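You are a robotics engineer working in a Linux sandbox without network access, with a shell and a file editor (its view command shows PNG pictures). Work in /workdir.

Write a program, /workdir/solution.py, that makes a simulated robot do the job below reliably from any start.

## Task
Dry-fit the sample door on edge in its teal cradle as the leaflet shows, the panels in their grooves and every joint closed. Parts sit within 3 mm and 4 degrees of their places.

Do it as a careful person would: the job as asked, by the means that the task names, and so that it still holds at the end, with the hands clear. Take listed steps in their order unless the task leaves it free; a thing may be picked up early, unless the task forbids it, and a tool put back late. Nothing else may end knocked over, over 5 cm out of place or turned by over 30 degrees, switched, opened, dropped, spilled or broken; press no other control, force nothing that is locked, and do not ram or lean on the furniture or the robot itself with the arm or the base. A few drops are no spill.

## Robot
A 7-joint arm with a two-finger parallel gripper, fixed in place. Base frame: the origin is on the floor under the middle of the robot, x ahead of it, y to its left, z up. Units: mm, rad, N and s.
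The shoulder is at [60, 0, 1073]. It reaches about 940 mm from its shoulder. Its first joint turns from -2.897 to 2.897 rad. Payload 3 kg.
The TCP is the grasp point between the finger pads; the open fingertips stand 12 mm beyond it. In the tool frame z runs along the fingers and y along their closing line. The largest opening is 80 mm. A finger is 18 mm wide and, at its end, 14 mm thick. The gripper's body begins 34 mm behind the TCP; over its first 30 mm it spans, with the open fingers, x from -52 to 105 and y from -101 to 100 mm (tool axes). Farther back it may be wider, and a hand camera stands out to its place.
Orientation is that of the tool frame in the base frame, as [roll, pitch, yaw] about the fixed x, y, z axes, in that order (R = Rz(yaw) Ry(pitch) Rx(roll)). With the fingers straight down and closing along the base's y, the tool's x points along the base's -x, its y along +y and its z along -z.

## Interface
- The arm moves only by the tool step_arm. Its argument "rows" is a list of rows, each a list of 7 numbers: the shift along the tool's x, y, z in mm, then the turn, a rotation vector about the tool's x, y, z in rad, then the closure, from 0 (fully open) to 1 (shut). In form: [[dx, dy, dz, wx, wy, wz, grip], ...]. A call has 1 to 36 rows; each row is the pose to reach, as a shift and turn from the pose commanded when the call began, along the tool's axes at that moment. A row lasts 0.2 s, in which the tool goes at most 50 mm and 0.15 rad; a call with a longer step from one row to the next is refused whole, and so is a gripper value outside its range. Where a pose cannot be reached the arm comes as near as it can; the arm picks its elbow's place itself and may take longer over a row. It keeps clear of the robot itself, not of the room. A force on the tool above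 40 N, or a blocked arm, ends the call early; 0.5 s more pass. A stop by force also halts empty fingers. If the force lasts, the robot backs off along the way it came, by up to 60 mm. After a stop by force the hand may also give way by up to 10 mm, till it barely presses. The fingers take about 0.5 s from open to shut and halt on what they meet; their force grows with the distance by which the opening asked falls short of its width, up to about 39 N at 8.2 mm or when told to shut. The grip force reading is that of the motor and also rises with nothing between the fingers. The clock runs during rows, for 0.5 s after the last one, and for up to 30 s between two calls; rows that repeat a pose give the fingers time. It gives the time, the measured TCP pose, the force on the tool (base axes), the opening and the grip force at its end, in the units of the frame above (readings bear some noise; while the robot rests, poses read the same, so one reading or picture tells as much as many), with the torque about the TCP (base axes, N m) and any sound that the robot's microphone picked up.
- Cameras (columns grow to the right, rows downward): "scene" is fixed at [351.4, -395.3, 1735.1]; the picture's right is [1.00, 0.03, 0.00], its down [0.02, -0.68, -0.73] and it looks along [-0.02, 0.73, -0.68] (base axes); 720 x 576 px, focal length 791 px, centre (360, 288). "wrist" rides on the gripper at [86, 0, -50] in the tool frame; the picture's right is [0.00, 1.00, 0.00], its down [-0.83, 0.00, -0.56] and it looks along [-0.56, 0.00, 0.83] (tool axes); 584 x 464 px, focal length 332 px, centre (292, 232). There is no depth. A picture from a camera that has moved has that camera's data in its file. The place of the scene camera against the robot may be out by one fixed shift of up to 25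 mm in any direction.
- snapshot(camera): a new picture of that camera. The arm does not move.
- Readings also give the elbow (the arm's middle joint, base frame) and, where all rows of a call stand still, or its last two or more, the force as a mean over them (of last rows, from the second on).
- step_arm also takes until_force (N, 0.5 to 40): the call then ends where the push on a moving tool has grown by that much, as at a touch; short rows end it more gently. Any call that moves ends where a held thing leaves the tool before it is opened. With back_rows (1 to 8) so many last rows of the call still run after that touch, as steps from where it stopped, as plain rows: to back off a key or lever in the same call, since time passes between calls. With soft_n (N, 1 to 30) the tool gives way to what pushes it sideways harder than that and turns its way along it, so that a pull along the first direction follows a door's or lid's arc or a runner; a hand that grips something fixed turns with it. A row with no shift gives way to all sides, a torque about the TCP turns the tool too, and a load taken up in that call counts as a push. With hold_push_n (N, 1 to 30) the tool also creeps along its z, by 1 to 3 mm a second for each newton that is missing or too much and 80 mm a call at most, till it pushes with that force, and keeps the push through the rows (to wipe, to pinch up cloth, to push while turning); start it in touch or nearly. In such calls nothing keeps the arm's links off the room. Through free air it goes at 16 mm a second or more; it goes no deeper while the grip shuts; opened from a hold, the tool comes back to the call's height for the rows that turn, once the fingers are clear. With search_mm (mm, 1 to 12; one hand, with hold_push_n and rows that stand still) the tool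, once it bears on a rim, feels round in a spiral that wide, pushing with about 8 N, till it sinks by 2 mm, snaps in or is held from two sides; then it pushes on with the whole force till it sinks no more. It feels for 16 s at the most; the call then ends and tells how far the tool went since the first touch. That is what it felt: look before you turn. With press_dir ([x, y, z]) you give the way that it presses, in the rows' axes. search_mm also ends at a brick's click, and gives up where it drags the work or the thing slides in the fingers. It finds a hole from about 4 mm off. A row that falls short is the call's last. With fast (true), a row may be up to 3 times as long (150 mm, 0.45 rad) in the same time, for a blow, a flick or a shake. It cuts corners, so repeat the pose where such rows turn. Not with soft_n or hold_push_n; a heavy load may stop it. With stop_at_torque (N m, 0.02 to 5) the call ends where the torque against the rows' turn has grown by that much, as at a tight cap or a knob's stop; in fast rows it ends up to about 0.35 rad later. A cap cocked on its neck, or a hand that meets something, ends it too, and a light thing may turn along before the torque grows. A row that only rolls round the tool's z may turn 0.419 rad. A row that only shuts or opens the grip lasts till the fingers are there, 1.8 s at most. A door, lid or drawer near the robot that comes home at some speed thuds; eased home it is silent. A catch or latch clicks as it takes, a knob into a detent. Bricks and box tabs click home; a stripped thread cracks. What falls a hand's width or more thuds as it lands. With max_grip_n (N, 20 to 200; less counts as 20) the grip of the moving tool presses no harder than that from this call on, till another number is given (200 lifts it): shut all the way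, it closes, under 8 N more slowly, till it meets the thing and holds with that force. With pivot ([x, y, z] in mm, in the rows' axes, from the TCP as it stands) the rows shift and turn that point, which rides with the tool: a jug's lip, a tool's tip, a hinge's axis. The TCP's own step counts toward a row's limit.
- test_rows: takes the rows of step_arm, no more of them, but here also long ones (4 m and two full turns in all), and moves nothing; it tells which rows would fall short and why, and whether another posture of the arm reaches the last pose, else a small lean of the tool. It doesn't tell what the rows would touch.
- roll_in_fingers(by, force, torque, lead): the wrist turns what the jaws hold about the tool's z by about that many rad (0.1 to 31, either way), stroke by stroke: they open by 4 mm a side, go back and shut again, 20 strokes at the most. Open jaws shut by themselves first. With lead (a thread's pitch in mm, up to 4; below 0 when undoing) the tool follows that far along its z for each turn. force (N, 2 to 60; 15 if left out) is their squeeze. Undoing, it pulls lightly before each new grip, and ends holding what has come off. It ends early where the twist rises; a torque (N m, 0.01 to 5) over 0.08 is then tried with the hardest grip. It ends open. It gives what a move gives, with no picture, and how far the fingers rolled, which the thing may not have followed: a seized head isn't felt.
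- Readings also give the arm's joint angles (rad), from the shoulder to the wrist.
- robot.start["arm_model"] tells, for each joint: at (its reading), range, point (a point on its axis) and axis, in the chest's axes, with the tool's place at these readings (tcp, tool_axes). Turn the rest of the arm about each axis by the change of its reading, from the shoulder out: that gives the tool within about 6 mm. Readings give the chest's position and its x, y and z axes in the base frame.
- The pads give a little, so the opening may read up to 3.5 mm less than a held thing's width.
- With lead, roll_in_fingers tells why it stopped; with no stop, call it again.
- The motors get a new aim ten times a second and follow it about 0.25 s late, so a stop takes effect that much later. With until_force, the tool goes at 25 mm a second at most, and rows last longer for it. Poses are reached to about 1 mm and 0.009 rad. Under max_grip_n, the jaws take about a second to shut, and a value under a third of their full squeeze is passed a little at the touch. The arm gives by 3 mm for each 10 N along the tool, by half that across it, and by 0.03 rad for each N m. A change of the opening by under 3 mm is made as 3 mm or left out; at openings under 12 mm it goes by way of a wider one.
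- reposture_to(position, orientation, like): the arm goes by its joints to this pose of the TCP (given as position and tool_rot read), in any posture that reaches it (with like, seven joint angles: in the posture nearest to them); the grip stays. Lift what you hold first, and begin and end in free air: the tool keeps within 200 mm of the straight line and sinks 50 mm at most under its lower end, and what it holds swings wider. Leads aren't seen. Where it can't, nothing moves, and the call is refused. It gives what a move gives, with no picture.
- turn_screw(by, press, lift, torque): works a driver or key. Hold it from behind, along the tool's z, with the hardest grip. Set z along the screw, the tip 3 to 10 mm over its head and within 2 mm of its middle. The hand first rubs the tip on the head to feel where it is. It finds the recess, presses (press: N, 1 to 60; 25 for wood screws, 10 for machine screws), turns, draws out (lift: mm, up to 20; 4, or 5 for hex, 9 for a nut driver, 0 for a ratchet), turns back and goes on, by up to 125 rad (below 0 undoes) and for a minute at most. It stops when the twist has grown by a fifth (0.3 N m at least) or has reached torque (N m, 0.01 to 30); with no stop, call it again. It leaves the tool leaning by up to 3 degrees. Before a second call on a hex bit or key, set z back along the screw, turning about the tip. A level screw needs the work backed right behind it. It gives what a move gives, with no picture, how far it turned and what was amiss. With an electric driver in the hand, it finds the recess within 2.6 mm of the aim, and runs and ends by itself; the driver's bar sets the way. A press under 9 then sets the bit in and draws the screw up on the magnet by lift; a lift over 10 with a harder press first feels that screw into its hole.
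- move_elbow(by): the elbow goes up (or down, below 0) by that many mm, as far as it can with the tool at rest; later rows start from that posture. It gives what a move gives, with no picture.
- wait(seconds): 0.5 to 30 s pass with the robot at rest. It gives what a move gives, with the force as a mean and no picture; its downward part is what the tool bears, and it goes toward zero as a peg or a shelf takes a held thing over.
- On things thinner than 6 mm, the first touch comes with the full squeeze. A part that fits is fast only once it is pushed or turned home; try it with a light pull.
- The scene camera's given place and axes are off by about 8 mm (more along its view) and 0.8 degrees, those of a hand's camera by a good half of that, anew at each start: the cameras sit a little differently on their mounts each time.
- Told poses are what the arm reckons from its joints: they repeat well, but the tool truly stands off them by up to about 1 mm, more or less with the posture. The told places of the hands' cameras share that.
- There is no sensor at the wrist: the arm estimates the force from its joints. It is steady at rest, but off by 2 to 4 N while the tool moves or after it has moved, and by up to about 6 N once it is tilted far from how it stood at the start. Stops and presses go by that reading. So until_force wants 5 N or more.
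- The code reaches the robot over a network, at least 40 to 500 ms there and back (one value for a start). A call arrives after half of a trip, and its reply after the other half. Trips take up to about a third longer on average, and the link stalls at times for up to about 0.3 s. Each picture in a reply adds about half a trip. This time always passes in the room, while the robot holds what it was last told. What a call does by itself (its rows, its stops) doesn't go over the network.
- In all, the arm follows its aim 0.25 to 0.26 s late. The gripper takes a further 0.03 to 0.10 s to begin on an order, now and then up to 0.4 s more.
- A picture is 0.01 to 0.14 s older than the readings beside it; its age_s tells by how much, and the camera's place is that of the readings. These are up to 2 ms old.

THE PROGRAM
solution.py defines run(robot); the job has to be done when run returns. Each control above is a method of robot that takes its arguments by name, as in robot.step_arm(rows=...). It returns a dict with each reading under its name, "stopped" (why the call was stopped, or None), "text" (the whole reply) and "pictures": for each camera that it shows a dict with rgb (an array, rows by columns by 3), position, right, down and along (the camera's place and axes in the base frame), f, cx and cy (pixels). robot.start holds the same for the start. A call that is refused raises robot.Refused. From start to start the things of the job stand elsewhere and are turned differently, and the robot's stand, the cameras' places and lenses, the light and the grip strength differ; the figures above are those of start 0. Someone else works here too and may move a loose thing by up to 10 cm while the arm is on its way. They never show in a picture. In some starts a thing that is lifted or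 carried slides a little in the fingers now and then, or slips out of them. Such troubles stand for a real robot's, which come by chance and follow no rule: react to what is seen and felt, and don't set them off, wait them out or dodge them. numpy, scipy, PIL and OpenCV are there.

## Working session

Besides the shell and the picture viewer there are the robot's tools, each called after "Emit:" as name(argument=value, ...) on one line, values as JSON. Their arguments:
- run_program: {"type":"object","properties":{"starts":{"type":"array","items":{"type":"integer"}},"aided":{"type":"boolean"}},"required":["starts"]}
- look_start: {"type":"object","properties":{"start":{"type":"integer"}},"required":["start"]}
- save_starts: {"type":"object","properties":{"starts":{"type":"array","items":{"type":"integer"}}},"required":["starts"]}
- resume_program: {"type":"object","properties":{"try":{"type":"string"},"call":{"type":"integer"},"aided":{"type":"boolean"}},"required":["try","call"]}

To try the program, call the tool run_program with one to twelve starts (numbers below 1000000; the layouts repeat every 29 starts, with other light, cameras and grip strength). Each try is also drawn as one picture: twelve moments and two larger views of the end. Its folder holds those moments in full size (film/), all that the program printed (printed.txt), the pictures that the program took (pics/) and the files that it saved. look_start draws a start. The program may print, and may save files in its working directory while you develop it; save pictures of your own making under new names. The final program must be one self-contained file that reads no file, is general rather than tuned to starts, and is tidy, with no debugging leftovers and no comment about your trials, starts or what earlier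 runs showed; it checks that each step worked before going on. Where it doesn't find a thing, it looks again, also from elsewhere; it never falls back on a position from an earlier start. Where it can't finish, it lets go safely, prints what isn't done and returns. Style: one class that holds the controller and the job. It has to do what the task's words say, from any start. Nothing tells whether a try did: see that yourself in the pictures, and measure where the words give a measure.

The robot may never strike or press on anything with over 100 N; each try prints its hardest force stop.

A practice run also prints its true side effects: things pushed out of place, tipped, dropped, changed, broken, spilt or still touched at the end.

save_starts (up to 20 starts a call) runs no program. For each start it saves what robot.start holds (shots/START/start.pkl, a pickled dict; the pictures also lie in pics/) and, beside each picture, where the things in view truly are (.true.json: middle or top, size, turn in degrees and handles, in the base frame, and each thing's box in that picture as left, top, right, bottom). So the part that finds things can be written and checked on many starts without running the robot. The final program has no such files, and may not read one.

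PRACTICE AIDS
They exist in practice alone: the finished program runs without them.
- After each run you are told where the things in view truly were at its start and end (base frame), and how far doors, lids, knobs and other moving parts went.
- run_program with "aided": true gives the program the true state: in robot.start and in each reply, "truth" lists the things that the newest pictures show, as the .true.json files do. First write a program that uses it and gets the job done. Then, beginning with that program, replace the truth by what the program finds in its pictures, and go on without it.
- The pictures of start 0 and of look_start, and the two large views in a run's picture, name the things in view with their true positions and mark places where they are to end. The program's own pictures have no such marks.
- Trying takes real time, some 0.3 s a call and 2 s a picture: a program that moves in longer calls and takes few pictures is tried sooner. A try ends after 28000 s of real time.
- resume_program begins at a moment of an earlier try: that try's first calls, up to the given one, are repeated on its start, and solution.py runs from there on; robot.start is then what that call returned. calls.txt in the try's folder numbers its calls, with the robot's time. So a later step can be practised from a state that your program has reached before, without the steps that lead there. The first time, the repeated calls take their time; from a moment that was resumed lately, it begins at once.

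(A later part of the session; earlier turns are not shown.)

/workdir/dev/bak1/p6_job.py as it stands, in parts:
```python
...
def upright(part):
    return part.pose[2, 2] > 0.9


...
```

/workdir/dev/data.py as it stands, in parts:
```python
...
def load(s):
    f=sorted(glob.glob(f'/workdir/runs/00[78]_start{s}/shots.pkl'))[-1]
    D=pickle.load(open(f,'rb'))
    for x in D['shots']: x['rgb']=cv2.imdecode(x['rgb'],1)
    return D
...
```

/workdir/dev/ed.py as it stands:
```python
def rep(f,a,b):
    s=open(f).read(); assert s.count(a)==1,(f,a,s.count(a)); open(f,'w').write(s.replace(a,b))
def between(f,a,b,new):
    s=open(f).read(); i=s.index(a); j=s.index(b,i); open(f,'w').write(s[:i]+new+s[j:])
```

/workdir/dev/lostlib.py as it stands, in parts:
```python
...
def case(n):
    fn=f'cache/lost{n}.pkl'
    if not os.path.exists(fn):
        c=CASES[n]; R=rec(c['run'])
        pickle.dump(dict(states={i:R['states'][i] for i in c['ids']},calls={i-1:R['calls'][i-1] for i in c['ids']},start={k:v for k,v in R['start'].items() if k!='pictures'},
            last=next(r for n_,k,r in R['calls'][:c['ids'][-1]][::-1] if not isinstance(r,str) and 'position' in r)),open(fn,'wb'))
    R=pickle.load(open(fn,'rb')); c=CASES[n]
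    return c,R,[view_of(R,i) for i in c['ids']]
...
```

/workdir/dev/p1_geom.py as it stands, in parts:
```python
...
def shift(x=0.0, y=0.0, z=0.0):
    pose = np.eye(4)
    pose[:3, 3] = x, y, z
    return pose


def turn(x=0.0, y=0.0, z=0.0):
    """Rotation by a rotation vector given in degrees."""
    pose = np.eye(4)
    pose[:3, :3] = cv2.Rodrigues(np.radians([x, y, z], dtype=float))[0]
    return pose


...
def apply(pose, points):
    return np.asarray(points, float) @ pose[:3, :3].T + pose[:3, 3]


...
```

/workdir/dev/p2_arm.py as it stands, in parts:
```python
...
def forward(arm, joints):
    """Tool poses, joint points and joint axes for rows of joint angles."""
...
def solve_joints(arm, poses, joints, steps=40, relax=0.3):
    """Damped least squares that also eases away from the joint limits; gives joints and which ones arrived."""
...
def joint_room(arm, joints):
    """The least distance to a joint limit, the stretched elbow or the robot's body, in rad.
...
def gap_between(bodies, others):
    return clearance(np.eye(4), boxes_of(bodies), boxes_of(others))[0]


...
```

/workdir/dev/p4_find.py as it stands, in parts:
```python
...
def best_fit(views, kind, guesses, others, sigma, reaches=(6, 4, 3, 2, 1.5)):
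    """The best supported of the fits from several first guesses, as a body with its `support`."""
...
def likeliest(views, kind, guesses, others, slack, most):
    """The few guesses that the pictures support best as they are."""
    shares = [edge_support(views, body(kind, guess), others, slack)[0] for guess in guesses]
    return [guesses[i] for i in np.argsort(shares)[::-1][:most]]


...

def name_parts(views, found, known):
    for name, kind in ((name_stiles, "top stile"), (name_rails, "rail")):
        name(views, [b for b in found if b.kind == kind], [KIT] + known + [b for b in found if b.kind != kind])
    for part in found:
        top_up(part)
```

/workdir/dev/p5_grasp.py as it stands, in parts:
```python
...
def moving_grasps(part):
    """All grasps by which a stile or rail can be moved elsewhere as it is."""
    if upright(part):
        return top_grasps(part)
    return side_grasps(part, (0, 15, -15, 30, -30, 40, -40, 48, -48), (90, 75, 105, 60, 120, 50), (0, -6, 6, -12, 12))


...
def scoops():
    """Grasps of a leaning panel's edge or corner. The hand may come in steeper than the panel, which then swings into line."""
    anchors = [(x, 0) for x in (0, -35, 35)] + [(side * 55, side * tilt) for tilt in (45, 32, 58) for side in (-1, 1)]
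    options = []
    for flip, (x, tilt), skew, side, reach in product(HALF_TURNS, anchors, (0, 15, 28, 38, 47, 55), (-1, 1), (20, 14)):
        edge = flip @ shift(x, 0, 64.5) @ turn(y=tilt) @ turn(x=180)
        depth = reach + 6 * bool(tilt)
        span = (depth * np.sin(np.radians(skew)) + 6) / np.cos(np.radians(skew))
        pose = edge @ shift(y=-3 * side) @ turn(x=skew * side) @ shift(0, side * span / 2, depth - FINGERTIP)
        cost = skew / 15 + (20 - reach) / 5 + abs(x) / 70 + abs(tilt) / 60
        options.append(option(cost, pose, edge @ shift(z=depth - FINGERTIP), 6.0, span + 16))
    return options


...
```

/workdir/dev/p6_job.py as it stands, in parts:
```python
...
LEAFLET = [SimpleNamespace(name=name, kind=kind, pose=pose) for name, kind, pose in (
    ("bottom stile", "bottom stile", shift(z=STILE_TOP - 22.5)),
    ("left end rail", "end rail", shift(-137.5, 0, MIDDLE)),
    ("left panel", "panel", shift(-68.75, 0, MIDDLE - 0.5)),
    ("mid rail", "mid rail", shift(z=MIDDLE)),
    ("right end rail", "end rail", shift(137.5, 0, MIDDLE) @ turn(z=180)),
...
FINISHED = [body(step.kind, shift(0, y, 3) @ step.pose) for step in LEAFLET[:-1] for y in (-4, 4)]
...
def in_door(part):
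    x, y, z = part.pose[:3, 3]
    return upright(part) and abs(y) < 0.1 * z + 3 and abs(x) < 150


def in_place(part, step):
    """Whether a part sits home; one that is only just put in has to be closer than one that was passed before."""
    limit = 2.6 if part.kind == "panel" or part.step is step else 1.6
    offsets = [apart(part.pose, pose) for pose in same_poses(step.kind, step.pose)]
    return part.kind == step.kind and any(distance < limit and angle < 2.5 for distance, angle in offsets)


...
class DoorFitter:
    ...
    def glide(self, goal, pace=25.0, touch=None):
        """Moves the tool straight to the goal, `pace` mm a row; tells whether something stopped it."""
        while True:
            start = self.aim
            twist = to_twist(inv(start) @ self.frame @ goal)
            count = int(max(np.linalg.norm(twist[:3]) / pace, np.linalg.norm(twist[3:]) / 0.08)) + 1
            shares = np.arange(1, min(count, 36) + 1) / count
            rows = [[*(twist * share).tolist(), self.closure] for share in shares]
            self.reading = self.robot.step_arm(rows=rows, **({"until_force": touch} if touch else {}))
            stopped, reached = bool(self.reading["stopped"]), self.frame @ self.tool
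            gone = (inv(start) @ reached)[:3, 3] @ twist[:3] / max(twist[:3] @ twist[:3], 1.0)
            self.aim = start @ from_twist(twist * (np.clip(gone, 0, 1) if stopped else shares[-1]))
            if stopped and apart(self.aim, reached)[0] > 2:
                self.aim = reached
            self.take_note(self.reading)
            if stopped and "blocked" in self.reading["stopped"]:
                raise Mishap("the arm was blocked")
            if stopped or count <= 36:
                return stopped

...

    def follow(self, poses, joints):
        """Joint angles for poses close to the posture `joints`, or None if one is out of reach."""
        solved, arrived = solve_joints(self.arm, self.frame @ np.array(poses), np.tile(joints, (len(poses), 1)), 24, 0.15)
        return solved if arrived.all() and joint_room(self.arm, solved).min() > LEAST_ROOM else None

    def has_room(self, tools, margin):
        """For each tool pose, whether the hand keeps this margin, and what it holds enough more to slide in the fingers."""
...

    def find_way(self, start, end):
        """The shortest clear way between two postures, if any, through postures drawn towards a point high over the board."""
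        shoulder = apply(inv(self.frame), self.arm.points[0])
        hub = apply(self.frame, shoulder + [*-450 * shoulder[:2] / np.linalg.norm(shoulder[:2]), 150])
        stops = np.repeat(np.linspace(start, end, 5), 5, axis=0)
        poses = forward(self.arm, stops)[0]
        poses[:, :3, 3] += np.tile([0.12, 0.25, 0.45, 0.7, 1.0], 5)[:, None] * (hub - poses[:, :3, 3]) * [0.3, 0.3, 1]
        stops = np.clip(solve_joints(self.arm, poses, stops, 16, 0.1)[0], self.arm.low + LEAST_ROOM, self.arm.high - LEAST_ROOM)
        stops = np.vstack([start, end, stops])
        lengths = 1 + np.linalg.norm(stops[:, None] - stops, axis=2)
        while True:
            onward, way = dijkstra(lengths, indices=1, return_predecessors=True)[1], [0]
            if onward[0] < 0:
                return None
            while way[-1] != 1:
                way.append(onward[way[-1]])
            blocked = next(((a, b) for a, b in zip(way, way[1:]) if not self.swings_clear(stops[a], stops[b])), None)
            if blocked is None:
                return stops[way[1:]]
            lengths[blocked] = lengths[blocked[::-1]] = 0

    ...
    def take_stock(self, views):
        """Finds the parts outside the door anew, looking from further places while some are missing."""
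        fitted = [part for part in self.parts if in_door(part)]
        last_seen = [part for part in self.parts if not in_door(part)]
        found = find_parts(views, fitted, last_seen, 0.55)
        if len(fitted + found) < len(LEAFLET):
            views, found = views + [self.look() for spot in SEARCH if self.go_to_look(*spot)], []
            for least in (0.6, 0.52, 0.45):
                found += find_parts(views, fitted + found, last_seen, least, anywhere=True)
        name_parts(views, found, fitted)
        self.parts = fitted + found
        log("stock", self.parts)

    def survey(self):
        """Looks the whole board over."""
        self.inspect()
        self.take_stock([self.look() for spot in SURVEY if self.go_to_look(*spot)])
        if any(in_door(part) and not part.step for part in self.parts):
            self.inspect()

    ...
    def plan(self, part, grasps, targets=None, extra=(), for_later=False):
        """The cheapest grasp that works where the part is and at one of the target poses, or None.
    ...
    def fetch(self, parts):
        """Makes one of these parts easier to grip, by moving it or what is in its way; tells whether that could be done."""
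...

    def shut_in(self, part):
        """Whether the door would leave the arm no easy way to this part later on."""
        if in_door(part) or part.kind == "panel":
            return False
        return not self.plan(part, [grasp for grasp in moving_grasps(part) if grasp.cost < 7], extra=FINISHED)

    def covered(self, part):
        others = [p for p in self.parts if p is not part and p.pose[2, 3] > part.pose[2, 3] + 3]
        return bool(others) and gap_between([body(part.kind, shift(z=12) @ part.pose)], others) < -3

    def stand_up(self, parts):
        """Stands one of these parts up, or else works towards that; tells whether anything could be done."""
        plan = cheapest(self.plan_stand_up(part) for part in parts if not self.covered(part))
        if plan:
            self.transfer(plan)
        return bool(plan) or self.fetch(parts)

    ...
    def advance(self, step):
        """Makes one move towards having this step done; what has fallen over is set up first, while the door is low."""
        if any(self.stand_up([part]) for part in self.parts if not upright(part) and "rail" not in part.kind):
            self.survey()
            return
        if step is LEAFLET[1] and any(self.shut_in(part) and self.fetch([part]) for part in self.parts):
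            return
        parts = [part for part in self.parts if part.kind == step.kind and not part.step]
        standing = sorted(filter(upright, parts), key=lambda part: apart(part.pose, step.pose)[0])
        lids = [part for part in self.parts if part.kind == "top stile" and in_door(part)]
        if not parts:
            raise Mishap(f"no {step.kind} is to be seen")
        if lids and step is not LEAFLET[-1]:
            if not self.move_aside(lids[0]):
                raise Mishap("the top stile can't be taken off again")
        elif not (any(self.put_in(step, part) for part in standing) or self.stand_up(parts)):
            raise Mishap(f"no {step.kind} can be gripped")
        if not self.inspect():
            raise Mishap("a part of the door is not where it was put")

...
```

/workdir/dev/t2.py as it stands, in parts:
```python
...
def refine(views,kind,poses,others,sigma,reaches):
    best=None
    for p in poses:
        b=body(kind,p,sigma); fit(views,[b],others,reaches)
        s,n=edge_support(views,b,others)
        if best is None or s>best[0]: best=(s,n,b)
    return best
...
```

```bash
cd /workdir/dev; python - <<'P'
from ed import *
f='p6_job.py'
between(f,'    def find_way','        while True:\n            onward','''    def find_way(self, start, end):
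        """A short, low and clear way between two postures, if any, through postures drawn towards a point high over the board."""
        shoulder = apply(inv(self.frame), self.arm.points[0])
        hub = apply(self.frame, [shoulder[0] / 2, -60, shoulder[2] + 150])
        stops = np.repeat(np.linspace(start, end, 9), 5, axis=0)
        poses = forward(self.arm, stops)[0]
        poses[:, :3, 3] += np.tile([0.12, 0.25, 0.45, 0.7, 1.0], 9)[:, None] * (hub - poses[:, :3, 3]) * [0.3, 0.3, 1]
        stops = np.clip(solve_joints(self.arm, poses, stops, 16, 0.1)[0], self.arm.low + LEAST_ROOM, self.arm.high - LEAST_ROOM)
        stops = np.vstack([start, end, stops])
        heights = np.maximum(forward(self.arm, stops)[0][:, 2, 3] - self.frame[2, 3], 0)
        lengths = 0.2 + np.linalg.norm(stops[:, None] - stops, axis=2) + (heights[:, None] + heights) / 500
''')
rep(f,'''    def follow(self, poses, joints):
        """Joint angles for poses close to the posture `joints`, or None if one is out of reach."""
        solved, arrived = solve_joints(self.arm, self.frame @ np.array(poses), np.tile(joints, (len(poses), 1)), 24, 0.15)
        return solved if arrived.all() and joint_room(self.arm, solved).min() > LEAST_ROOM else None
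''','''    def follow(self, poses, joints):
        """Joint angles for poses close to the posture `joints`, or None if one is out of reach; a level hand needs more room."""
        solved, arrived = solve_joints(self.arm, self.frame @ np.array(poses), np.tile(joints, (len(poses), 1)), 24, 0.15)
        least = LEAST_ROOM * (3 if poses[0][2, 2] > -0.55 else 1)
        return solved if arrived.all() and joint_room(self.arm, solved).min() > least else None
''')
rep(f,'''def in_place(part, step):''','''def fallen(part):
    """Whether a stile is not on edge the right way up, or a panel stands in no slot."""
    if part.kind != "panel":
        return "stile" in part.kind and not upright(part)
    in_stand = any((np.abs(part.pose[:3, 3] - [x, y, 64.5]) < [50, 6, 6]).all() for x, y in PANEL_STANDS)
    return not (in_door(part) or upright(part) and in_stand)


def in_place(part, step):''')
between(f,'    def shut_in','    def covered','''    def shut_in(self, part):
        """Whether a loose stile or rail is in the door's way, or the door would leave the arm no easy way to it."""
        if in_door(part) or part.kind == "panel":
            return False
        grasps = [grasp for grasp in moving_grasps(part) if grasp.cost < 7]
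        return gap_between([part], FINISHED) < 0 or not self.plan(part, grasps, extra=FINISHED)

''')
rep(f,'''        if any(self.stand_up([part]) for part in self.parts if not upright(part) and "rail" not in part.kind):
            self.survey()
            return
        if step is LEAFLET[1] and any(self.shut_in(part) and self.fetch([part]) for part in self.parts):
            return
        parts = [part for part in self.parts if part.kind == step.kind and not part.step]
''','''        if any(self.stand_up([part]) for part in filter(fallen, self.parts)):
            self.survey()
            return
        parts = [part for part in self.parts if part.kind == step.kind and not part.step]
        early = [part for part in self.parts if step is not LEAFLET[0] or gap_between([part], FINISHED) < 0]
        if step is not LEAFLET[-1] and any(self.shut_in(part) and self.fetch([part]) for part in early):
            return
''')
f='p5_grasp.py'
between(f,'    anchors = [(x, 0)','        edge = flip','''    anchors = [(x, 64.5, 0) for x in (0, -35, 35)] + [(side * 55, z, side * tilt) for side in (-1, 1)
                                                      for z, tilt in ((64.5, 45), (64.5, 32), (64.5, 55), (42, 55), (20, 55))]
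    options = []
    for flip, (x, z, tilt), skew, side, reach in product(HALF_TURNS, anchors, (0, 15, 28, 38, 47, 55, 62), (-1, 1), (20, 14, 7)):
''')
rep(f,'shift(x, 0, 64.5) @ turn(y=tilt)','shift(x, 0, z) @ turn(y=tilt)')
rep(f,'cost = skew / 15 + (20 - reach) / 5 + abs(x) / 70 + abs(tilt) / 60','cost = skew / 15 + (20 - reach) ** 2 / 36 + abs(x) / 70 + abs(tilt) / 60 + (64.5 - z) / 30')
f='p4_find.py'
rep(f,'''def name_parts(views, found, known):
''','''def refine(views, found, known):
    """Fits the parts again now that it is known what hides them; a stile's place along its length shows only at its ends."""
    for part in found:
        others, guesses = [KIT] + known + [other for other in found if other is not part], [part.pose]
        if "stile" in part.kind:
            guesses = likeliest(views, "stile ends", [part.pose @ shift(x) for x in np.arange(-30, 31, 1.5)], others, 1, 1)
        part.pose = best_fit(views, part.kind, guesses, others, [3] * 6, (3, 2, 1.5)).pose


def name_parts(views, found, known):
''')
rep('p6_job.py','        name_parts(views, found, fitted)\n','        refine(views, found, fitted)\n        name_parts(views, found, fitted)\n')
P
cat > t9.py <<'P'
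from lostlib import *
for n in range(int(sys.argv[1]),55,2):
    c,R,V=case(n); F=pickle.load(open(f'cache/found{n}.pkl','rb'))
    if not c['truth']: continue
    fit_=[p for p in F if in_door(p)]; L=[p for p in F if not in_door(p)]
    e=lambda:[min(np.linalg.norm(f.pose[:3,3]-t[1]) for t in c['truth']) for f in L]
    a=e(); refine(V,L,fit_); b=e()
    print(n,' '.join(f'{f.kind[:3]}{x:.1f}>{y:.1f}' for f,x,y in zip(L,a,b) if abs(x-y)>.5 or y>3),end=' | ')
    pickle.dump(F,open(f'cache/found{n}.pkl','wb'))
P
(python t9.py 0 > s1.txt 2>&1 &  python t9.py 1 > s2.txt 2>&1; wait); cat s1.txt s2.txt; echo
(timeout 460 python rsim.py 2 3 6 13 18 21 23 24 29 49 50 5 > s1.txt 2>&1 &  timeout 460 python rsim.py 33 36 38 39 40 45 47 17 20 27 28 > s2.txt 2>&1; wait); cat s1.txt s2.txt | sort -n | cut -c1-330
```

```text
0  | 2  | 4  | 6  | 8  | 10  | 12  | 14  | 16  | 18  | 20  | 22  | 24  | 26  | 28  | 30  | 32  | 34  | 36  | 38  | 40 top16.7>3.1 | 42  | 44  | 46  | 48  | 1  | 3  | 5  | 7  | 9  | 11  | 13 bot1.3>0.7 | 15  | 17  | 19  | 21  | 23  | 25  | 27  | 29  | 31  | 33  | 35  | 37  | 39 top21.4>2.2 | 41  | 43  | 45 end2.6>3.4 | 47 pan3.6>3.6 | 
2 7 19s  | bot0.0 top0.8>216,95,22 end1.7 p mid1.3 m end3.2>0,-118,10 end0.8 p t 
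3 7 14s pan[83,62,31]up[0.0,0.9,0.5] | p mid1.3 m end3.2>-90,-118,10 end0.8 MISHAP:no panel can be gripped right panel, top stile
5 7 18s end[24,-38,32]up[1.0,-0.0,0.0] | drag:end[ -0. -25.   0.]0 end2.8>0,-118,22 e e p t 
6 7 33s top[128,96,9]up[-0.0,-1.0,0.0] | drag:top[25.  0.  0.]0 top3.8>200,-135,10 top0.8>230,-125,160 top3.4>200,-135,22 t 
13 7 32s bot[23,-102,9]up[0.0,1.0,0.0] | bot0.8>0,-120,160 bot3.4>200,-135,22 bot0.0 t>216,95,22 end3.3 p mid1.7 m end3.3>0,-118,10 end0.8 e p t 
17 7 12s  | end0.8 p mid2.2 m end1.0 p t 
18 7 1s pan[179,-120,3]up[-0.0,-1.0,0.0] | MISHAP:no panel can be gripped right panel, top stile
20 7 19s  | end1.7 p mid0.8 m end2.7 e p top0.8 
21 7 16s pan[67,23,83]up[0.9,-0.0,0.3] | pan0.5>310,50,64 p mid0.8 m end2.7 e p top0.8 
23 7 51s  | p>310,50,64 p m m end5.3/6°>0,-118,10 end0.8 p t 
24 7 39s  | p>310,-60,64 end5.3/6°>0,-118,10 m m end0.8 p t 
27 7 20s  | e p mid2.3>0,-118,10 mid0.8 m end2.7 p t 
28 7 15s  | mid1.3>0,-118,10 mid0.8 m end2.7 p t 
29 7 2s pan[159,-29,63]up[-0.9,0.3,0.0] | pan1.3>310,-60,64 p t 
33 7 2s pan[270,4,39]up[-0.0,1.0,0.0] | pan4.2/55°>310,-60,64 p t 
36 7 2s  | p>310,-60,64 p t 
38 7 15s pan[185,78,47]up[-0.0,-0.9,0.5] | pan3.7/55°>310,50,64 p mid1.7 m end2.3>0,-118,10 end1.3 p top0.8 
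39 7 10s pan[28,112,31]up[-0.5,0.9,0.0] | pan6.1/55°>310,50,64 p m m end2.8 p t 
40 7 7s pan[27,112,31]up[0.5,0.9,0.0] | pan6.1/55°>310,-60,64 end2.3 p t 
45 7 16s end[-24,42,38]up[-0.0,0.8,0.6] | end0.5>90,-118,10 end0.8 p mid0.8 m end0.8 p t 
47 7 6s pan[329,12,26]up[-0.4,0.9,0.0] | pan3.9/38°>310,-60,64 end2.3>0,-118,10 end0.8 p t 
49 7 45s bot[-31,-85,16]up[0.0,-1.0,0.1] | bot0.8>230,-125,160 bot3.4>0,-135,22 bot0.0 t>216,95,22 end0.8 p mid4.7 m end3.3>0,-118,10 end1.3 p t 
50 7 22s  | drag:top[-18. -18.   0.]0 top1.9>200,-135,22 e e p mid0.5 m end5.7 e p t 
```

```bash
cd /workdir/dev; ls -la; cat build.sh; wc -l p[0-9]_*.py tail.py x_drop.py
```

```text
total 580
drwxr-xr-x 4 agent agent  4096 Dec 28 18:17 .
drwxr-xr-x 8 agent agent  4096 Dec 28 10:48 ..
drwxr-xr-x 2 agent agent  4096 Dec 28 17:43 bak1
-rw-r--r-- 1 agent agent  2009 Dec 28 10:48 base.py
-rwxr-xr-x 1 agent agent   407 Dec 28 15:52 build.sh
drwxr-xr-x 2 agent agent  4096 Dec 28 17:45 cache
-rw-r--r-- 1 agent agent   243 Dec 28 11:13 cache.py
-rw-r--r-- 1 agent agent   503 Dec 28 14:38 cj.py
-rw-r--r-- 1 agent agent  1910 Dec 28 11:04 collect.py
-rw-r--r-- 1 agent agent   487 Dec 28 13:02 crop.py
-rw-r--r-- 1 agent agent   327 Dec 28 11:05 data.py
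-rw-r--r-- 1 agent agent  1173 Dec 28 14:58 ds.py
-rw-r--r-- 1 agent agent   222 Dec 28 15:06 ed.py
-rw-r--r-- 1 agent agent  1150 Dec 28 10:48 ex1.py
-rw-r--r-- 1 agent agent   911 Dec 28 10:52 ex2.py
-rw-r--r-- 1 agent agent   467 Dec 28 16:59 heard.py
-rw-r--r-- 1 agent agent   985 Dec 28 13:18 holds.py
-rw-r--r-- 1 agent agent  1237 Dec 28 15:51 k1.txt
-rw-r--r-- 1 agent agent  1184 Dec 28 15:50 k2.txt
-rw-r--r-- 1 agent agent  2840 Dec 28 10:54 kin.py
-rw-r--r-- 1 agent agent  2315 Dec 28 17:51 kinsim.py
-rw-r--r-- 1 agent agent  1781 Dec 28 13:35 lib.py
-rw-r--r-- 1 agent agent  1286 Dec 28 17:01 lostlib.py
-rw-r--r-- 1 agent agent  5378 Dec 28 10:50 meas.py
-rw-r--r-- 1 agent agent  5522 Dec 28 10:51 meas2.py
-rw-r--r-- 1 agent agent  1017 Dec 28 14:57 mkdoors.py
-rw-r--r-- 1 agent agent  1310 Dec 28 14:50 mkholds.py
-rw-r--r-- 1 agent agent   676 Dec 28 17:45 mkinit.py
-rw-r--r-- 1 agent agent  1382 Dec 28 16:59 mklost.py
-rw-r--r-- 1 agent agent   652 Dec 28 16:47 mkrep.py
-rw-r--r-- 1 agent agent   629 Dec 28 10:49 mont.py
-rw-r--r-- 1 agent agent  3228 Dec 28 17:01 n_search.py
-rw-r--r-- 1 agent agent 10441 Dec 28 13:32 old2_p4.txt
-rw-r--r-- 1 agent agent 30919 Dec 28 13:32 old2_p6.txt
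-rw-r--r-- 1 agent agent 12316 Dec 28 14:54 old3_p4.txt
-rw-r--r-- 1 agent agent 33180 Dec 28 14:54 old3_p6.txt
-rw-r--r-- 1 agent agent 19680 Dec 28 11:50 old_p6.txt
-rw-r--r-- 1 agent agent  1200 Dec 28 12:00 ov.py
-rw-r--r-- 1 agent agent   436 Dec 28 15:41 ovs.py
-rw-r--r-- 1 agent agent  8238 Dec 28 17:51 p1_geom.py
-rw-r--r-- 1 agent agent  6825 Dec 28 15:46 p2_arm.py
-rw-r--r-- 1 agent agent  9560 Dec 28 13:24 p3_old.txt
-rw-r--r-- 1 agent agent  9657 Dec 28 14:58 p3_vis.py
-rw-r--r-- 1 agent agent 17243 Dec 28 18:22 p4_find.py
-rw-r--r-- 1 agent agent  6340 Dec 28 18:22 p5_grasp.py
-rw-r--r-- 1 agent agent 38157 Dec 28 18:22 p6_job.py
-rw-r--r-- 1 agent agent  2673 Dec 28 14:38 replay.py
-rw-r--r-- 1 agent agent  1204 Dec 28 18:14 rsim.py
-rw-r--r-- 1 agent agent  1183 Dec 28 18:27 s1.txt
-rw-r--r-- 1 agent agent   742 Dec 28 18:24 s2.txt
-rw-r--r-- 1 agent agent   451 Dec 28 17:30 showl.py
-rw-r--r-- 1 agent agent  2349 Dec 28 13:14 slips.py
-rw-r--r-- 1 agent agent   982 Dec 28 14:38 states.py
-rw-r--r-- 1 agent agent   774 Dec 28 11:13 t1.py
-rw-r--r-- 1 agent agent   516 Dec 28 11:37 t10.py
-rw-r--r-- 1 agent agent   807 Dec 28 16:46 t104.py
-rw-r--r-- 1 agent agent   249 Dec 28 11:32 t11.py
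-rw-r--r-- 1 agent agent   981 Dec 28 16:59 t110.py
-rw-r--r-- 1 agent agent   957 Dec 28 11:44 t12.py
-rw-r--r-- 1 agent agent   570 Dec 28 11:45 t13.py
-rw-r--r-- 1 agent agent   418 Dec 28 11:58 t14.py
-rw-r--r-- 1 agent agent   260 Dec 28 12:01 t15.py
-rw-r--r-- 1 agent agent   962 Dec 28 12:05 t16.py
-rw-r--r-- 1 agent agent   904 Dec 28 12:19 t17.py
-rw-r--r-- 1 agent agent   957 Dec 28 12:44 t18.py
-rw-r--r-- 1 agent agent   993 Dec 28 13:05 t19.py
-rw-r--r-- 1 agent agent  1214 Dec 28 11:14 t2.py
-rw-r--r-- 1 agent agent  1205 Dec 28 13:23 t20.py
-rw-r--r-- 1 agent agent   632 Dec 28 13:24 t21.py
-rw-r--r-- 1 agent agent   639 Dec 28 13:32 t22.py
-rw-r--r-- 1 agent agent   950 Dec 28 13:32 t23.py
-rw-r--r-- 1 agent agent  1453 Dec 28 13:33 t24.py
-rw-r--r-- 1 agent agent   256 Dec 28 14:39 t25.py
-rw-r--r-- 1 agent agent   790 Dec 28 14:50 t26.py
-rw-r--r-- 1 agent agent  1410 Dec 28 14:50 t27.py
-rw-r--r-- 1 agent agent   308 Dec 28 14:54 t28.py
-rw-r--r-- 1 agent agent  1887 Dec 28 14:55 t29.py
-rw-r--r-- 1 agent agent  2063 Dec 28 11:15 t3.py
-rw-r--r-- 1 agent agent   897 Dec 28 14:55 t30.py
-rw-r--r-- 1 agent agent  1565 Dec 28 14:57 t31.py
-rw-r--r-- 1 agent agent   852 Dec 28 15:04 t32.py
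-rw-r--r-- 1 agent agent   712 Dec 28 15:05 t33.py
-rw-r--r-- 1 agent agent  1335 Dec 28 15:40 t34.py
-rw-r--r-- 1 agent agent  1528 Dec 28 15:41 t35.py
-rw-r--r-- 1 agent agent   803 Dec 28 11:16 t4.py
-rw-r--r-- 1 agent agent   818 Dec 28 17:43 t5.py
-rw-r--r-- 1 agent agent   999 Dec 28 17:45 t6.py
-rw-r--r-- 1 agent agent   768 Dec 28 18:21 t7.py
-rw-r--r-- 1 agent agent   853 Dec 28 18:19 t8.py
-rw-r--r-- 1 agent agent   516 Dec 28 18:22 t9.py
-rw-r--r-- 1 agent agent  2452 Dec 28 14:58 tail.py
-rw-r--r-- 1 agent agent   638 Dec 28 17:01 tl.py
-rw-r--r-- 1 agent agent   976 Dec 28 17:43 tl2.py
-rw-r--r-- 1 agent agent  1207 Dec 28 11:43 tr.py
-rw-r--r-- 1 agent agent  1564 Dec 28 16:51 tsw.py
-rw-r--r-- 1 agent agent   811 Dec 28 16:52 tsw2.py
-rw-r--r-- 1 agent agent   760 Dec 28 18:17 why.py
-rw-r--r-- 1 agent agent  1552 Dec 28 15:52 x_drop.py
#!/bin/bash
cd /workdir/dev; python - $1 <<'P'
import sys,glob,ast,zlib,base64
s=''.join(open(f).read() for f in sorted(glob.glob('p[0-9]_*.py')))+''.join(open(f).read() for f in ['tail.py']+sys.argv[1:])
ast.parse(s)
open('../solution.py','w').write(s+f"import zlib,base64\n_SRC=zlib.decompress(base64.b64decode({base64.b64encode(zlib.compress(s.encode()))!r})).decode()\n")
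print(s.count('\n'),'lines')
P
  203 p1_geom.py
  128 p2_arm.py
  181 p3_vis.py
  301 p4_find.py
  118 p5_grasp.py
  725 p6_job.py
   54 tail.py
   34 x_drop.py
 1744 total
```

```bash
cd /workdir/dev; cat p1_geom.py p2_arm.py
```

```text
"""Dry-fits the sample door in its cradle, in the order of the leaflet.

Poses are 4x4 matrices in mm. The kit frame has its origin on the board under the middle of the
cradle, x along the door (to the right, seen from the robot), y away from the robot and z up.
The frames of the parts lie as the kit frame does when the part stands in the door.
"""
from contextlib import suppress
from functools import cache
from itertools import islice, product, takewhile
from types import SimpleNamespace

import cv2
import numpy as np
from scipy.sparse.csgraph import dijkstra
from scipy.spatial import ConvexHull
from scipy.spatial.transform import Rotation


# ---------------------------------------------------------------- poses

def shift(x=0.0, y=0.0, z=0.0):
    pose = np.eye(4)
    pose[:3, 3] = x, y, z
    return pose


def turn(x=0.0, y=0.0, z=0.0):
    """Rotation by a rotation vector given in degrees."""
    pose = np.eye(4)
    pose[:3, :3] = cv2.Rodrigues(np.radians([x, y, z], dtype=float))[0]
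    return pose


def from_twist(twist):
    return shift(*twist[:3]) @ turn(*np.degrees(twist[3:]))


def to_twist(pose):
    return np.r_[pose[:3, 3], Rotation.from_matrix(pose[:3, :3]).as_rotvec()]


def inv(pose):
    return np.linalg.inv(pose)


def apply(pose, points):
    return np.asarray(points, float) @ pose[:3, :3].T + pose[:3, 3]


def apart(a, b):
    """Distance in mm and angle in degrees between two poses."""
    twist = to_twist(inv(a) @ b)
    return np.linalg.norm(twist[:3]), np.degrees(np.linalg.norm(twist[3:]))


# ---------------------------------------------------------------- shapes

def prism(outline, low, high, axis):
    """Corners and edges of an outline drawn out along an axis."""
    n = len(outline)
    corners = np.array([np.insert(np.array(p, float), axis, t) for t in (low, high) for p in outline])
    pairs = [(k + i, k + (i + 1) % n) for k in (0, n) for i in range(n)] + [(i, i + n) for i in range(n)]
    return corners, corners[np.array(pairs)]


def block(x0, x1, y0, y1, z0, z1):
    return prism([(y0, z0), (y1, z0), (y1, z1), (y0, z1)], x0, x1, 0)


def tongue(x0, x1, heights):
    """Corners and edges of a 6 mm plate through these heights; at its tips it is chamfered."""
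    rings = np.array([[(x1 - inset, y, z), (x0 + inset, y, z), (x0 + inset, -y, z), (x1 - inset, -y, z)]
                      for z in heights for inset, y in [(3, 1.8) if abs(z) > 62 else (0, 3)]], float)
    pairs = (rings[[0, -1]], np.roll(rings[[0, -1]], 1, 1)), (rings[:-1], rings[1:])
    return rings.reshape(-1, 3), np.concatenate([np.stack(pair, 2).reshape(-1, 2, 3) for pair in pairs])


def make_shape(prisms, spacing=3.0):
    """Points along the edges for fitting, hull planes for hiding and boxes for keeping clear."""
    points, directions, numbers = [], [], []
    for number, (a, b) in enumerate(np.concatenate([edges for _, edges in prisms])):
        length = np.linalg.norm(b - a)
        n = int(min(length / spacing, 12 + length / (3 * spacing)))
        points += [a + (b - a) * (i + 0.5) / n for i in range(n)]
        directions += [(b - a) / length] * n
        numbers += [number] * n
    bounds = np.array([(corners.min(0), corners.max(0)) for corners, _ in prisms])
    return SimpleNamespace(
        points=np.array(points), directions=np.array(directions), numbers=np.array(numbers),
        corners=[corners for corners, _ in prisms],
        hulls=[np.unique(ConvexHull(corners).equations.round(5), axis=0) for corners, _ in prisms],
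        box_poses=np.array([shift(*middle) for middle in bounds.mean(1)]),
        box_halves=(bounds[:, 1] - bounds[:, 0]) / 2)


def grooved_outline(low_groove, high_groove, mouth):
    """Section (width, thickness) of a stile or rail."""
    plain = [(22.5, -9.5), (22.5, 9.5)]
    grooved = [(22.5, -9.5), (22.5, -mouth), (12.5, -3.3), (12.5, 3.3), (22.5, mouth), (22.5, 9.5)]
    return (grooved if high_groove else plain) + [(-w, -t) for w, t in (grooved if low_groove else plain)]


def stile_shape(groove_up, ends_only=False):
    corners, edges = prism([(t, w) for w, t in grooved_outline(not groove_up, groove_up, 4.45)], -160, 160, 0)
    return make_shape([(corners, edges[edges[:, 0, 0] == edges[:, 1, 0]] if ends_only else edges)], 2.0)


def rail_shape(two_grooves):
    tenons = [tongue(-12.5 if two_grooves else -22.5, 12.5, end * np.array([55, 61.5, 64.5])) for end in (-1, 1)]
    return make_shape([prism(grooved_outline(two_grooves, True, 3.3), -55, 55, 2)] + tenons)


def slots(places, half_length, height):
    return [block(x - half_length, x + half_length, y + side * 3.3, y + side * 18, 0, height)
            for x, y in places for side in (-1, 1)]


def cradle():
    prisms = [block(-185, 185, -45, 45, 0, CRADLE_FLOOR)]
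    for end in (-1, 1):
        prisms.append(prism([(end * 160.6, CRADLE_FLOOR), (end * 178, CRADLE_FLOOR), (end * 178, 90),
                             (end * 166.6, 90), (end * 160.6, 69)], -16, 16, 1))
        for side in (-1, 1):
            prisms.append(prism([(side * 10.2, CRADLE_FLOOR), (side * 24, CRADLE_FLOOR), (side * 24, 34),
                                 (side * 13, 34)], end * 95, end * 160, 0))
    return prisms


def leaflet_shape():
    """The sheet leans back by 30 degrees from its foot."""
    shape = make_shape([prism([(0, 0), (1, 0), (153.5, 264), (152.5, 264)], -210, 210, 0)])
    shape.box_poses, shape.box_halves = np.array([turn(x=-30) @ shift(z=152.5)]), np.array([[210, 0.5, 152.5]])
    return shape


def finger_shape(gap):
    outlines = ([(0, 11), (14, 11), (14, -6), (0, -6)], [(8, -6), (15, -3), (26, -22), (26, -36), (18, -36), (18, -22)])
    return make_shape([prism([(side * (gap / 2 + y), z) for y, z in outline], -9.5, 9.5, 0)
                       for side in (-1, 1) for outline in outlines])


def pad_shape():
    """The straight edges that the hand camera sees of the open fingers' dark pads."""
    right = np.array([[(8.65, 42, 9.5), (8.65, 48, 9.5)], [(8.65, 49.4, -4.6), (8.65, 49.4, 7.5)],
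                      [(-8.65, 42, -5.65), (-8.65, 47.5, -5.65)], [(-7, 48.45, -5.65), (7, 48.45, -5.65)]])
    edges = np.concatenate([right, right * [1, -1, 1]])
    shape = make_shape([(edges.reshape(-1, 3), edges)], 0.6)
    shape.hulls = []
    return shape


CRADLE_FLOOR = 10.0
STILE_TOP = CRADLE_FLOOR + 45
MIDDLE = STILE_TOP + 55
HOLDER_HEIGHT = 11.0
PARTS = {"stile": 2, "rail": 3, "panel": 2}
HALF_SIZES = {"stile": np.array([160, 9.5, 22.5]), "rail": np.array([22.5, 9.5, 55]), "panel": np.array([55.2, 3, 64.5])}
HALF_TURNS = [np.eye(4), turn(z=180), turn(x=180), turn(y=180)]
RAIL_HOLDERS = [(-270, -60), (-360, -60), (-270, 50)]
PANEL_STANDS = [(310, -60), (310, 50)]
BOARD = [block(-440, 440, -160, 160, -12, 0)]
SLOTS = slots(RAIL_HOLDERS, 29.6, HOLDER_HEIGHT) + slots(PANEL_STANDS, 49.3, 33)
SHAPES = {
    "kit": make_shape(BOARD + cradle() + SLOTS),
    "board": make_shape(BOARD),
    "cradle": make_shape(cradle()),
    "slots": make_shape(SLOTS),
    "pads": pad_shape(),
    "table": make_shape([block(-900, 900, -300, 700, -60, -12)]),
    "leaflet": leaflet_shape(),
    "bottom stile": stile_shape(True),
    "top stile": stile_shape(False),
    "stile ends": stile_shape(False, ends_only=True),
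    "end rail": rail_shape(False),
    "mid rail": rail_shape(True),
    "rail": make_shape([block(-22.5, 22.5, -9.5, 9.5, -55, 55), block(-12.5, 12.5, -2.5, 2.5, -64, 64)]),
    "panel": make_shape([tongue(-55.2, 55.2, (-64.5, -61.5, 61.5, 64.5))], 1.0),
}


def body(kind, pose, sigma=None):
    """A thing in the scene; `step` is the step of the leaflet that it fulfils."""
    return SimpleNamespace(kind=kind, pose=pose, sigma=sigma, step=None, nudged=False)


def family(kind):
    return kind.split()[-1]


def upright(part):
    return part.pose[2, 2] > 0.9


def same_poses(kind, pose):
    """The poses in which a part looks the same as in this one."""
    turns = HALF_TURNS[:2] if "stile" in kind else HALF_TURNS[::2] if kind == "end rail" else HALF_TURNS
    return [pose @ half_turn for half_turn in turns]


def top_up(part):
    """Of the poses that look the same, gives a part the one that is most upright."""
    part.pose = max(same_poses(part.kind, part.pose), key=lambda pose: pose[2, 2])


# ---------------------------------------------------------------- kinematics

LEAST_ROOM = 0.1
ELBOW_LIMIT = -30.0     # the arm stops for its own body when the elbow goes farther back


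def arm_model(start):
    model = start["arm_model"]
    chest = shift(*start["chest position"])
    chest[:3, :3] = np.array(start["chest axes"]).T
    tool = shift(*model["tcp"])
    tool[:3, :3] = Rotation.from_matrix(np.array(model["tool_axes"]).T).as_matrix()
    axes = np.array(model["axis"]) @ chest[:3, :3].T
    axes /= np.linalg.norm(axes, axis=1, keepdims=True)
    low, high = np.array(model["range"]).T
    return SimpleNamespace(at=np.array(model["at"]), low=low, high=high, points=apply(chest, model["point"]),
                           axes=axes, cross=np.array([np.cross(np.eye(3), a) for a in axes]), tool=chest @ tool)


def forward(arm, joints):
    """Tool poses, joint points and joint axes for rows of joint angles."""
    chain = np.tile(np.eye(4), (len(joints), 1, 1))
    points, axes = [], []
    for j, cross in enumerate(arm.cross):
        points.append(chain[:, :3, :3] @ arm.points[j] + chain[:, :3, 3])
        axes.append(chain[:, :3, :3] @ arm.axes[j])
        angle = (joints[:, j] - arm.at[j])[:, None, None]
        chain[:, :3, :3] = chain[:, :3, :3] @ (np.eye(3) + np.sin(angle) * cross + (1 - np.cos(angle)) * cross @ cross)
        chain[:, :3, 3] = points[-1] - chain[:, :3, :3] @ arm.points[j]
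    return chain @ arm.tool, np.stack(points, 1), np.stack(axes, 1)


def solve_joints(arm, poses, joints, steps=40, relax=0.3):
    """Damped least squares that also eases away from the joint limits; gives joints and which ones arrived."""
    for step in range(steps):
        tool, points, axes = forward(arm, joints)
        spin = Rotation.from_matrix(poses[..., :3, :3] @ tool[:, :3, :3].transpose(0, 2, 1)).as_rotvec()
        error = np.c_[(poses[..., :3, 3] - tool[:, :3, 3]) / 300, spin][..., None]
        jac_t = np.concatenate([np.cross(axes, tool[:, None, :3, 3] - points) / 300, axes], 2)
        jac = jac_t.transpose(0, 2, 1)
        ease = np.exp((arm.low - joints) / 0.25) - np.exp((joints - arm.high) / 0.25)
        ease[:, 2] -= 0.15 * joints[:, 2]
        ease[:, 4] -= 0.03 * joints[:, 4]
        forwards = np.cross(axes[:, :3], points[:, 3:4] - points[:, :3])[..., 0] / 300
        ease[:, :3] += forwards * np.minimum(np.exp((ELBOW_LIMIT - points[:, 3:4, 0]) / 60), 2)
        ease = ease[..., None] * relax * (step < steps - 8)
        change = (jac_t @ np.linalg.solve(jac @ jac_t + 1e-3 * np.eye(6), error - jac @ ease) + ease)[..., 0]
        change /= np.maximum(1, np.abs(change).max(1, keepdims=True) / 0.4)
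        joints = np.clip(joints + change, arm.low, arm.high)
    return joints, np.linalg.norm(error[..., 0], axis=1) < 0.002


def joint_room(arm, joints):
    """The least distance to a joint limit, the stretched elbow or the robot's body, in rad.

    With the wrist nearly straight its rolling joints swing wide, so they need more room.
    """
    room = np.minimum(joints - arm.low, arm.high - joints)
    room[:, [4, 6]] -= 0.5 * np.exp(-(joints[:, 5:6] / 0.3) ** 2)
    elbow = (forward(arm, joints)[1][:, 2:4, 0] - ELBOW_LIMIT) / 200
    return np.c_[room, joints[:, 3] - 0.45, elbow + [0.1, 0]].min(1)


def postures(arm, pose, near):
    """Elbow-up joint angles that reach the pose, the roomiest and closest to `near` first."""
    reach = pose[:3, 3] - arm.points[0]
    heading = np.arctan2(reach[1], reach[0])
    seeds = [near] + [[heading - 0.8 * swing, 0.5, swing, 1.8, twist, 0.8 - abs(twist) / 4, roll]
                      for swing, twist, roll in product((-1.0, 0.0, 1.0), (0.0, 2.2, -2.2), (-2.6, -0.8, 1.0))]
    joints, arrived = solve_joints(arm, pose, np.array(seeds))
    room = joint_room(arm, joints)
    heights = forward(arm, joints)[1][:, :, 2]
    elbow_up = (heights[:, 3] > (heights[:, 1] + heights[:, 5]) / 2 + 20) & (np.abs(joints[:, 2]) < 1.6)
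    cost = 0.06 * np.abs(joints - near).sum(1) - 3 * np.minimum(room, 0.5) + 0.1 * np.abs(joints[:, 4])
    return [joints[i] for i in np.argsort(cost) if arrived[i] and elbow_up[i] and room[i] > LEAST_ROOM]


# ---------------------------------------------------------------- keeping clear

def boxes(bounds):
    """Poses and half sizes of boxes given as (x0, x1, y0, y1, z0, z1)."""
    bounds = np.array(bounds, float).reshape(-1, 3, 2)
    return np.array([shift(*middle) for middle in bounds.mean(2)]), np.ptp(bounds, axis=2) / 2


def boxes_of(bodies):
    return (np.concatenate([b.pose @ SHAPES[b.kind].box_poses for b in bodies]),
            np.concatenate([SHAPES[b.kind].box_halves for b in bodies]))


def finger_boxes(gap):
    steps = [(0, 14, -6, 11.5), (4, 21, -14, -6), (8, 26, -36, -14)]
    return boxes([(-9, 9, side * (gap / 2 + y0), side * (gap / 2 + y1), z0, z1)
                  for side in (-1, 1) for y0, y1, z0, z1 in steps])


def hand_boxes():
    poses, halves = boxes([(-21, 21, -101, 101, -50, -34), (-26, 26, -101, 101, -70, -50),
                           (-31, 31, -102, 102, -108, -70), (-52, -28, -17, 17, -84, -44),
                           (30, 90, -13, 13, -105, -70), (-65, 65, -65, 65, -230, -108)])
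    return np.concatenate([poses, [shift(91, 0, -66) @ turn(y=-34)]]), np.concatenate([halves, [[14, 14, 14]]])


def clearance(poses, moving, fixed):
    """For each pose of a set of moving boxes, their least gap to the fixed boxes (below 0: overlap)."""
    (own, a), (others, b) = moving, fixed
    relative = inv(others) @ (np.reshape(poses, (-1, 1, 4, 4)) @ own)[:, :, None]
    rot, t = relative[..., :3, :3], relative[..., :3, 3:]
    size, a, b = np.abs(rot), a[:, None, None, :], b[:, :, None]
    faces = np.maximum(np.abs(t[..., 0]) - b[..., 0] - (size * a).sum(-1),
                       np.abs((rot * t).sum(-2)) - a[..., 0, :] - (size * b).sum(-2))
    one, two = [1, 2, 0], [2, 0, 1]
    edges = (np.abs(t[..., two, :] * rot[..., one, :] - t[..., one, :] * rot[..., two, :])
             - b[..., one, :] * size[..., two, :] - b[..., two, :] * size[..., one, :]
             - a[..., one] * size[..., two] - a[..., two] * size[..., one]) / np.sqrt(np.maximum(1 - rot ** 2, 1e-4))
    return np.maximum(faces.max(-1), np.where(size < 0.999, edges, -np.inf).max((-1, -2))).min((1, 2))


def gap_between(bodies, others):
    return clearance(np.eye(4), boxes_of(bodies), boxes_of(others))[0]


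def link_clearance(points, fixed):
    """The same for the forearm and the wrist, given the joint points of each posture."""
    balls = np.stack([points[:, 3], (points[:, 3] + points[:, 5]) / 2, points[:, 5]], 1)
    local = np.einsum("mij,nkj->nkmi", inv(fixed[0])[:, :3], np.dstack([balls, np.ones(balls.shape[:2])]))
    return np.linalg.norm(np.maximum(np.abs(local) - fixed[1], 0), axis=-1).min((1, 2)) - 70
```

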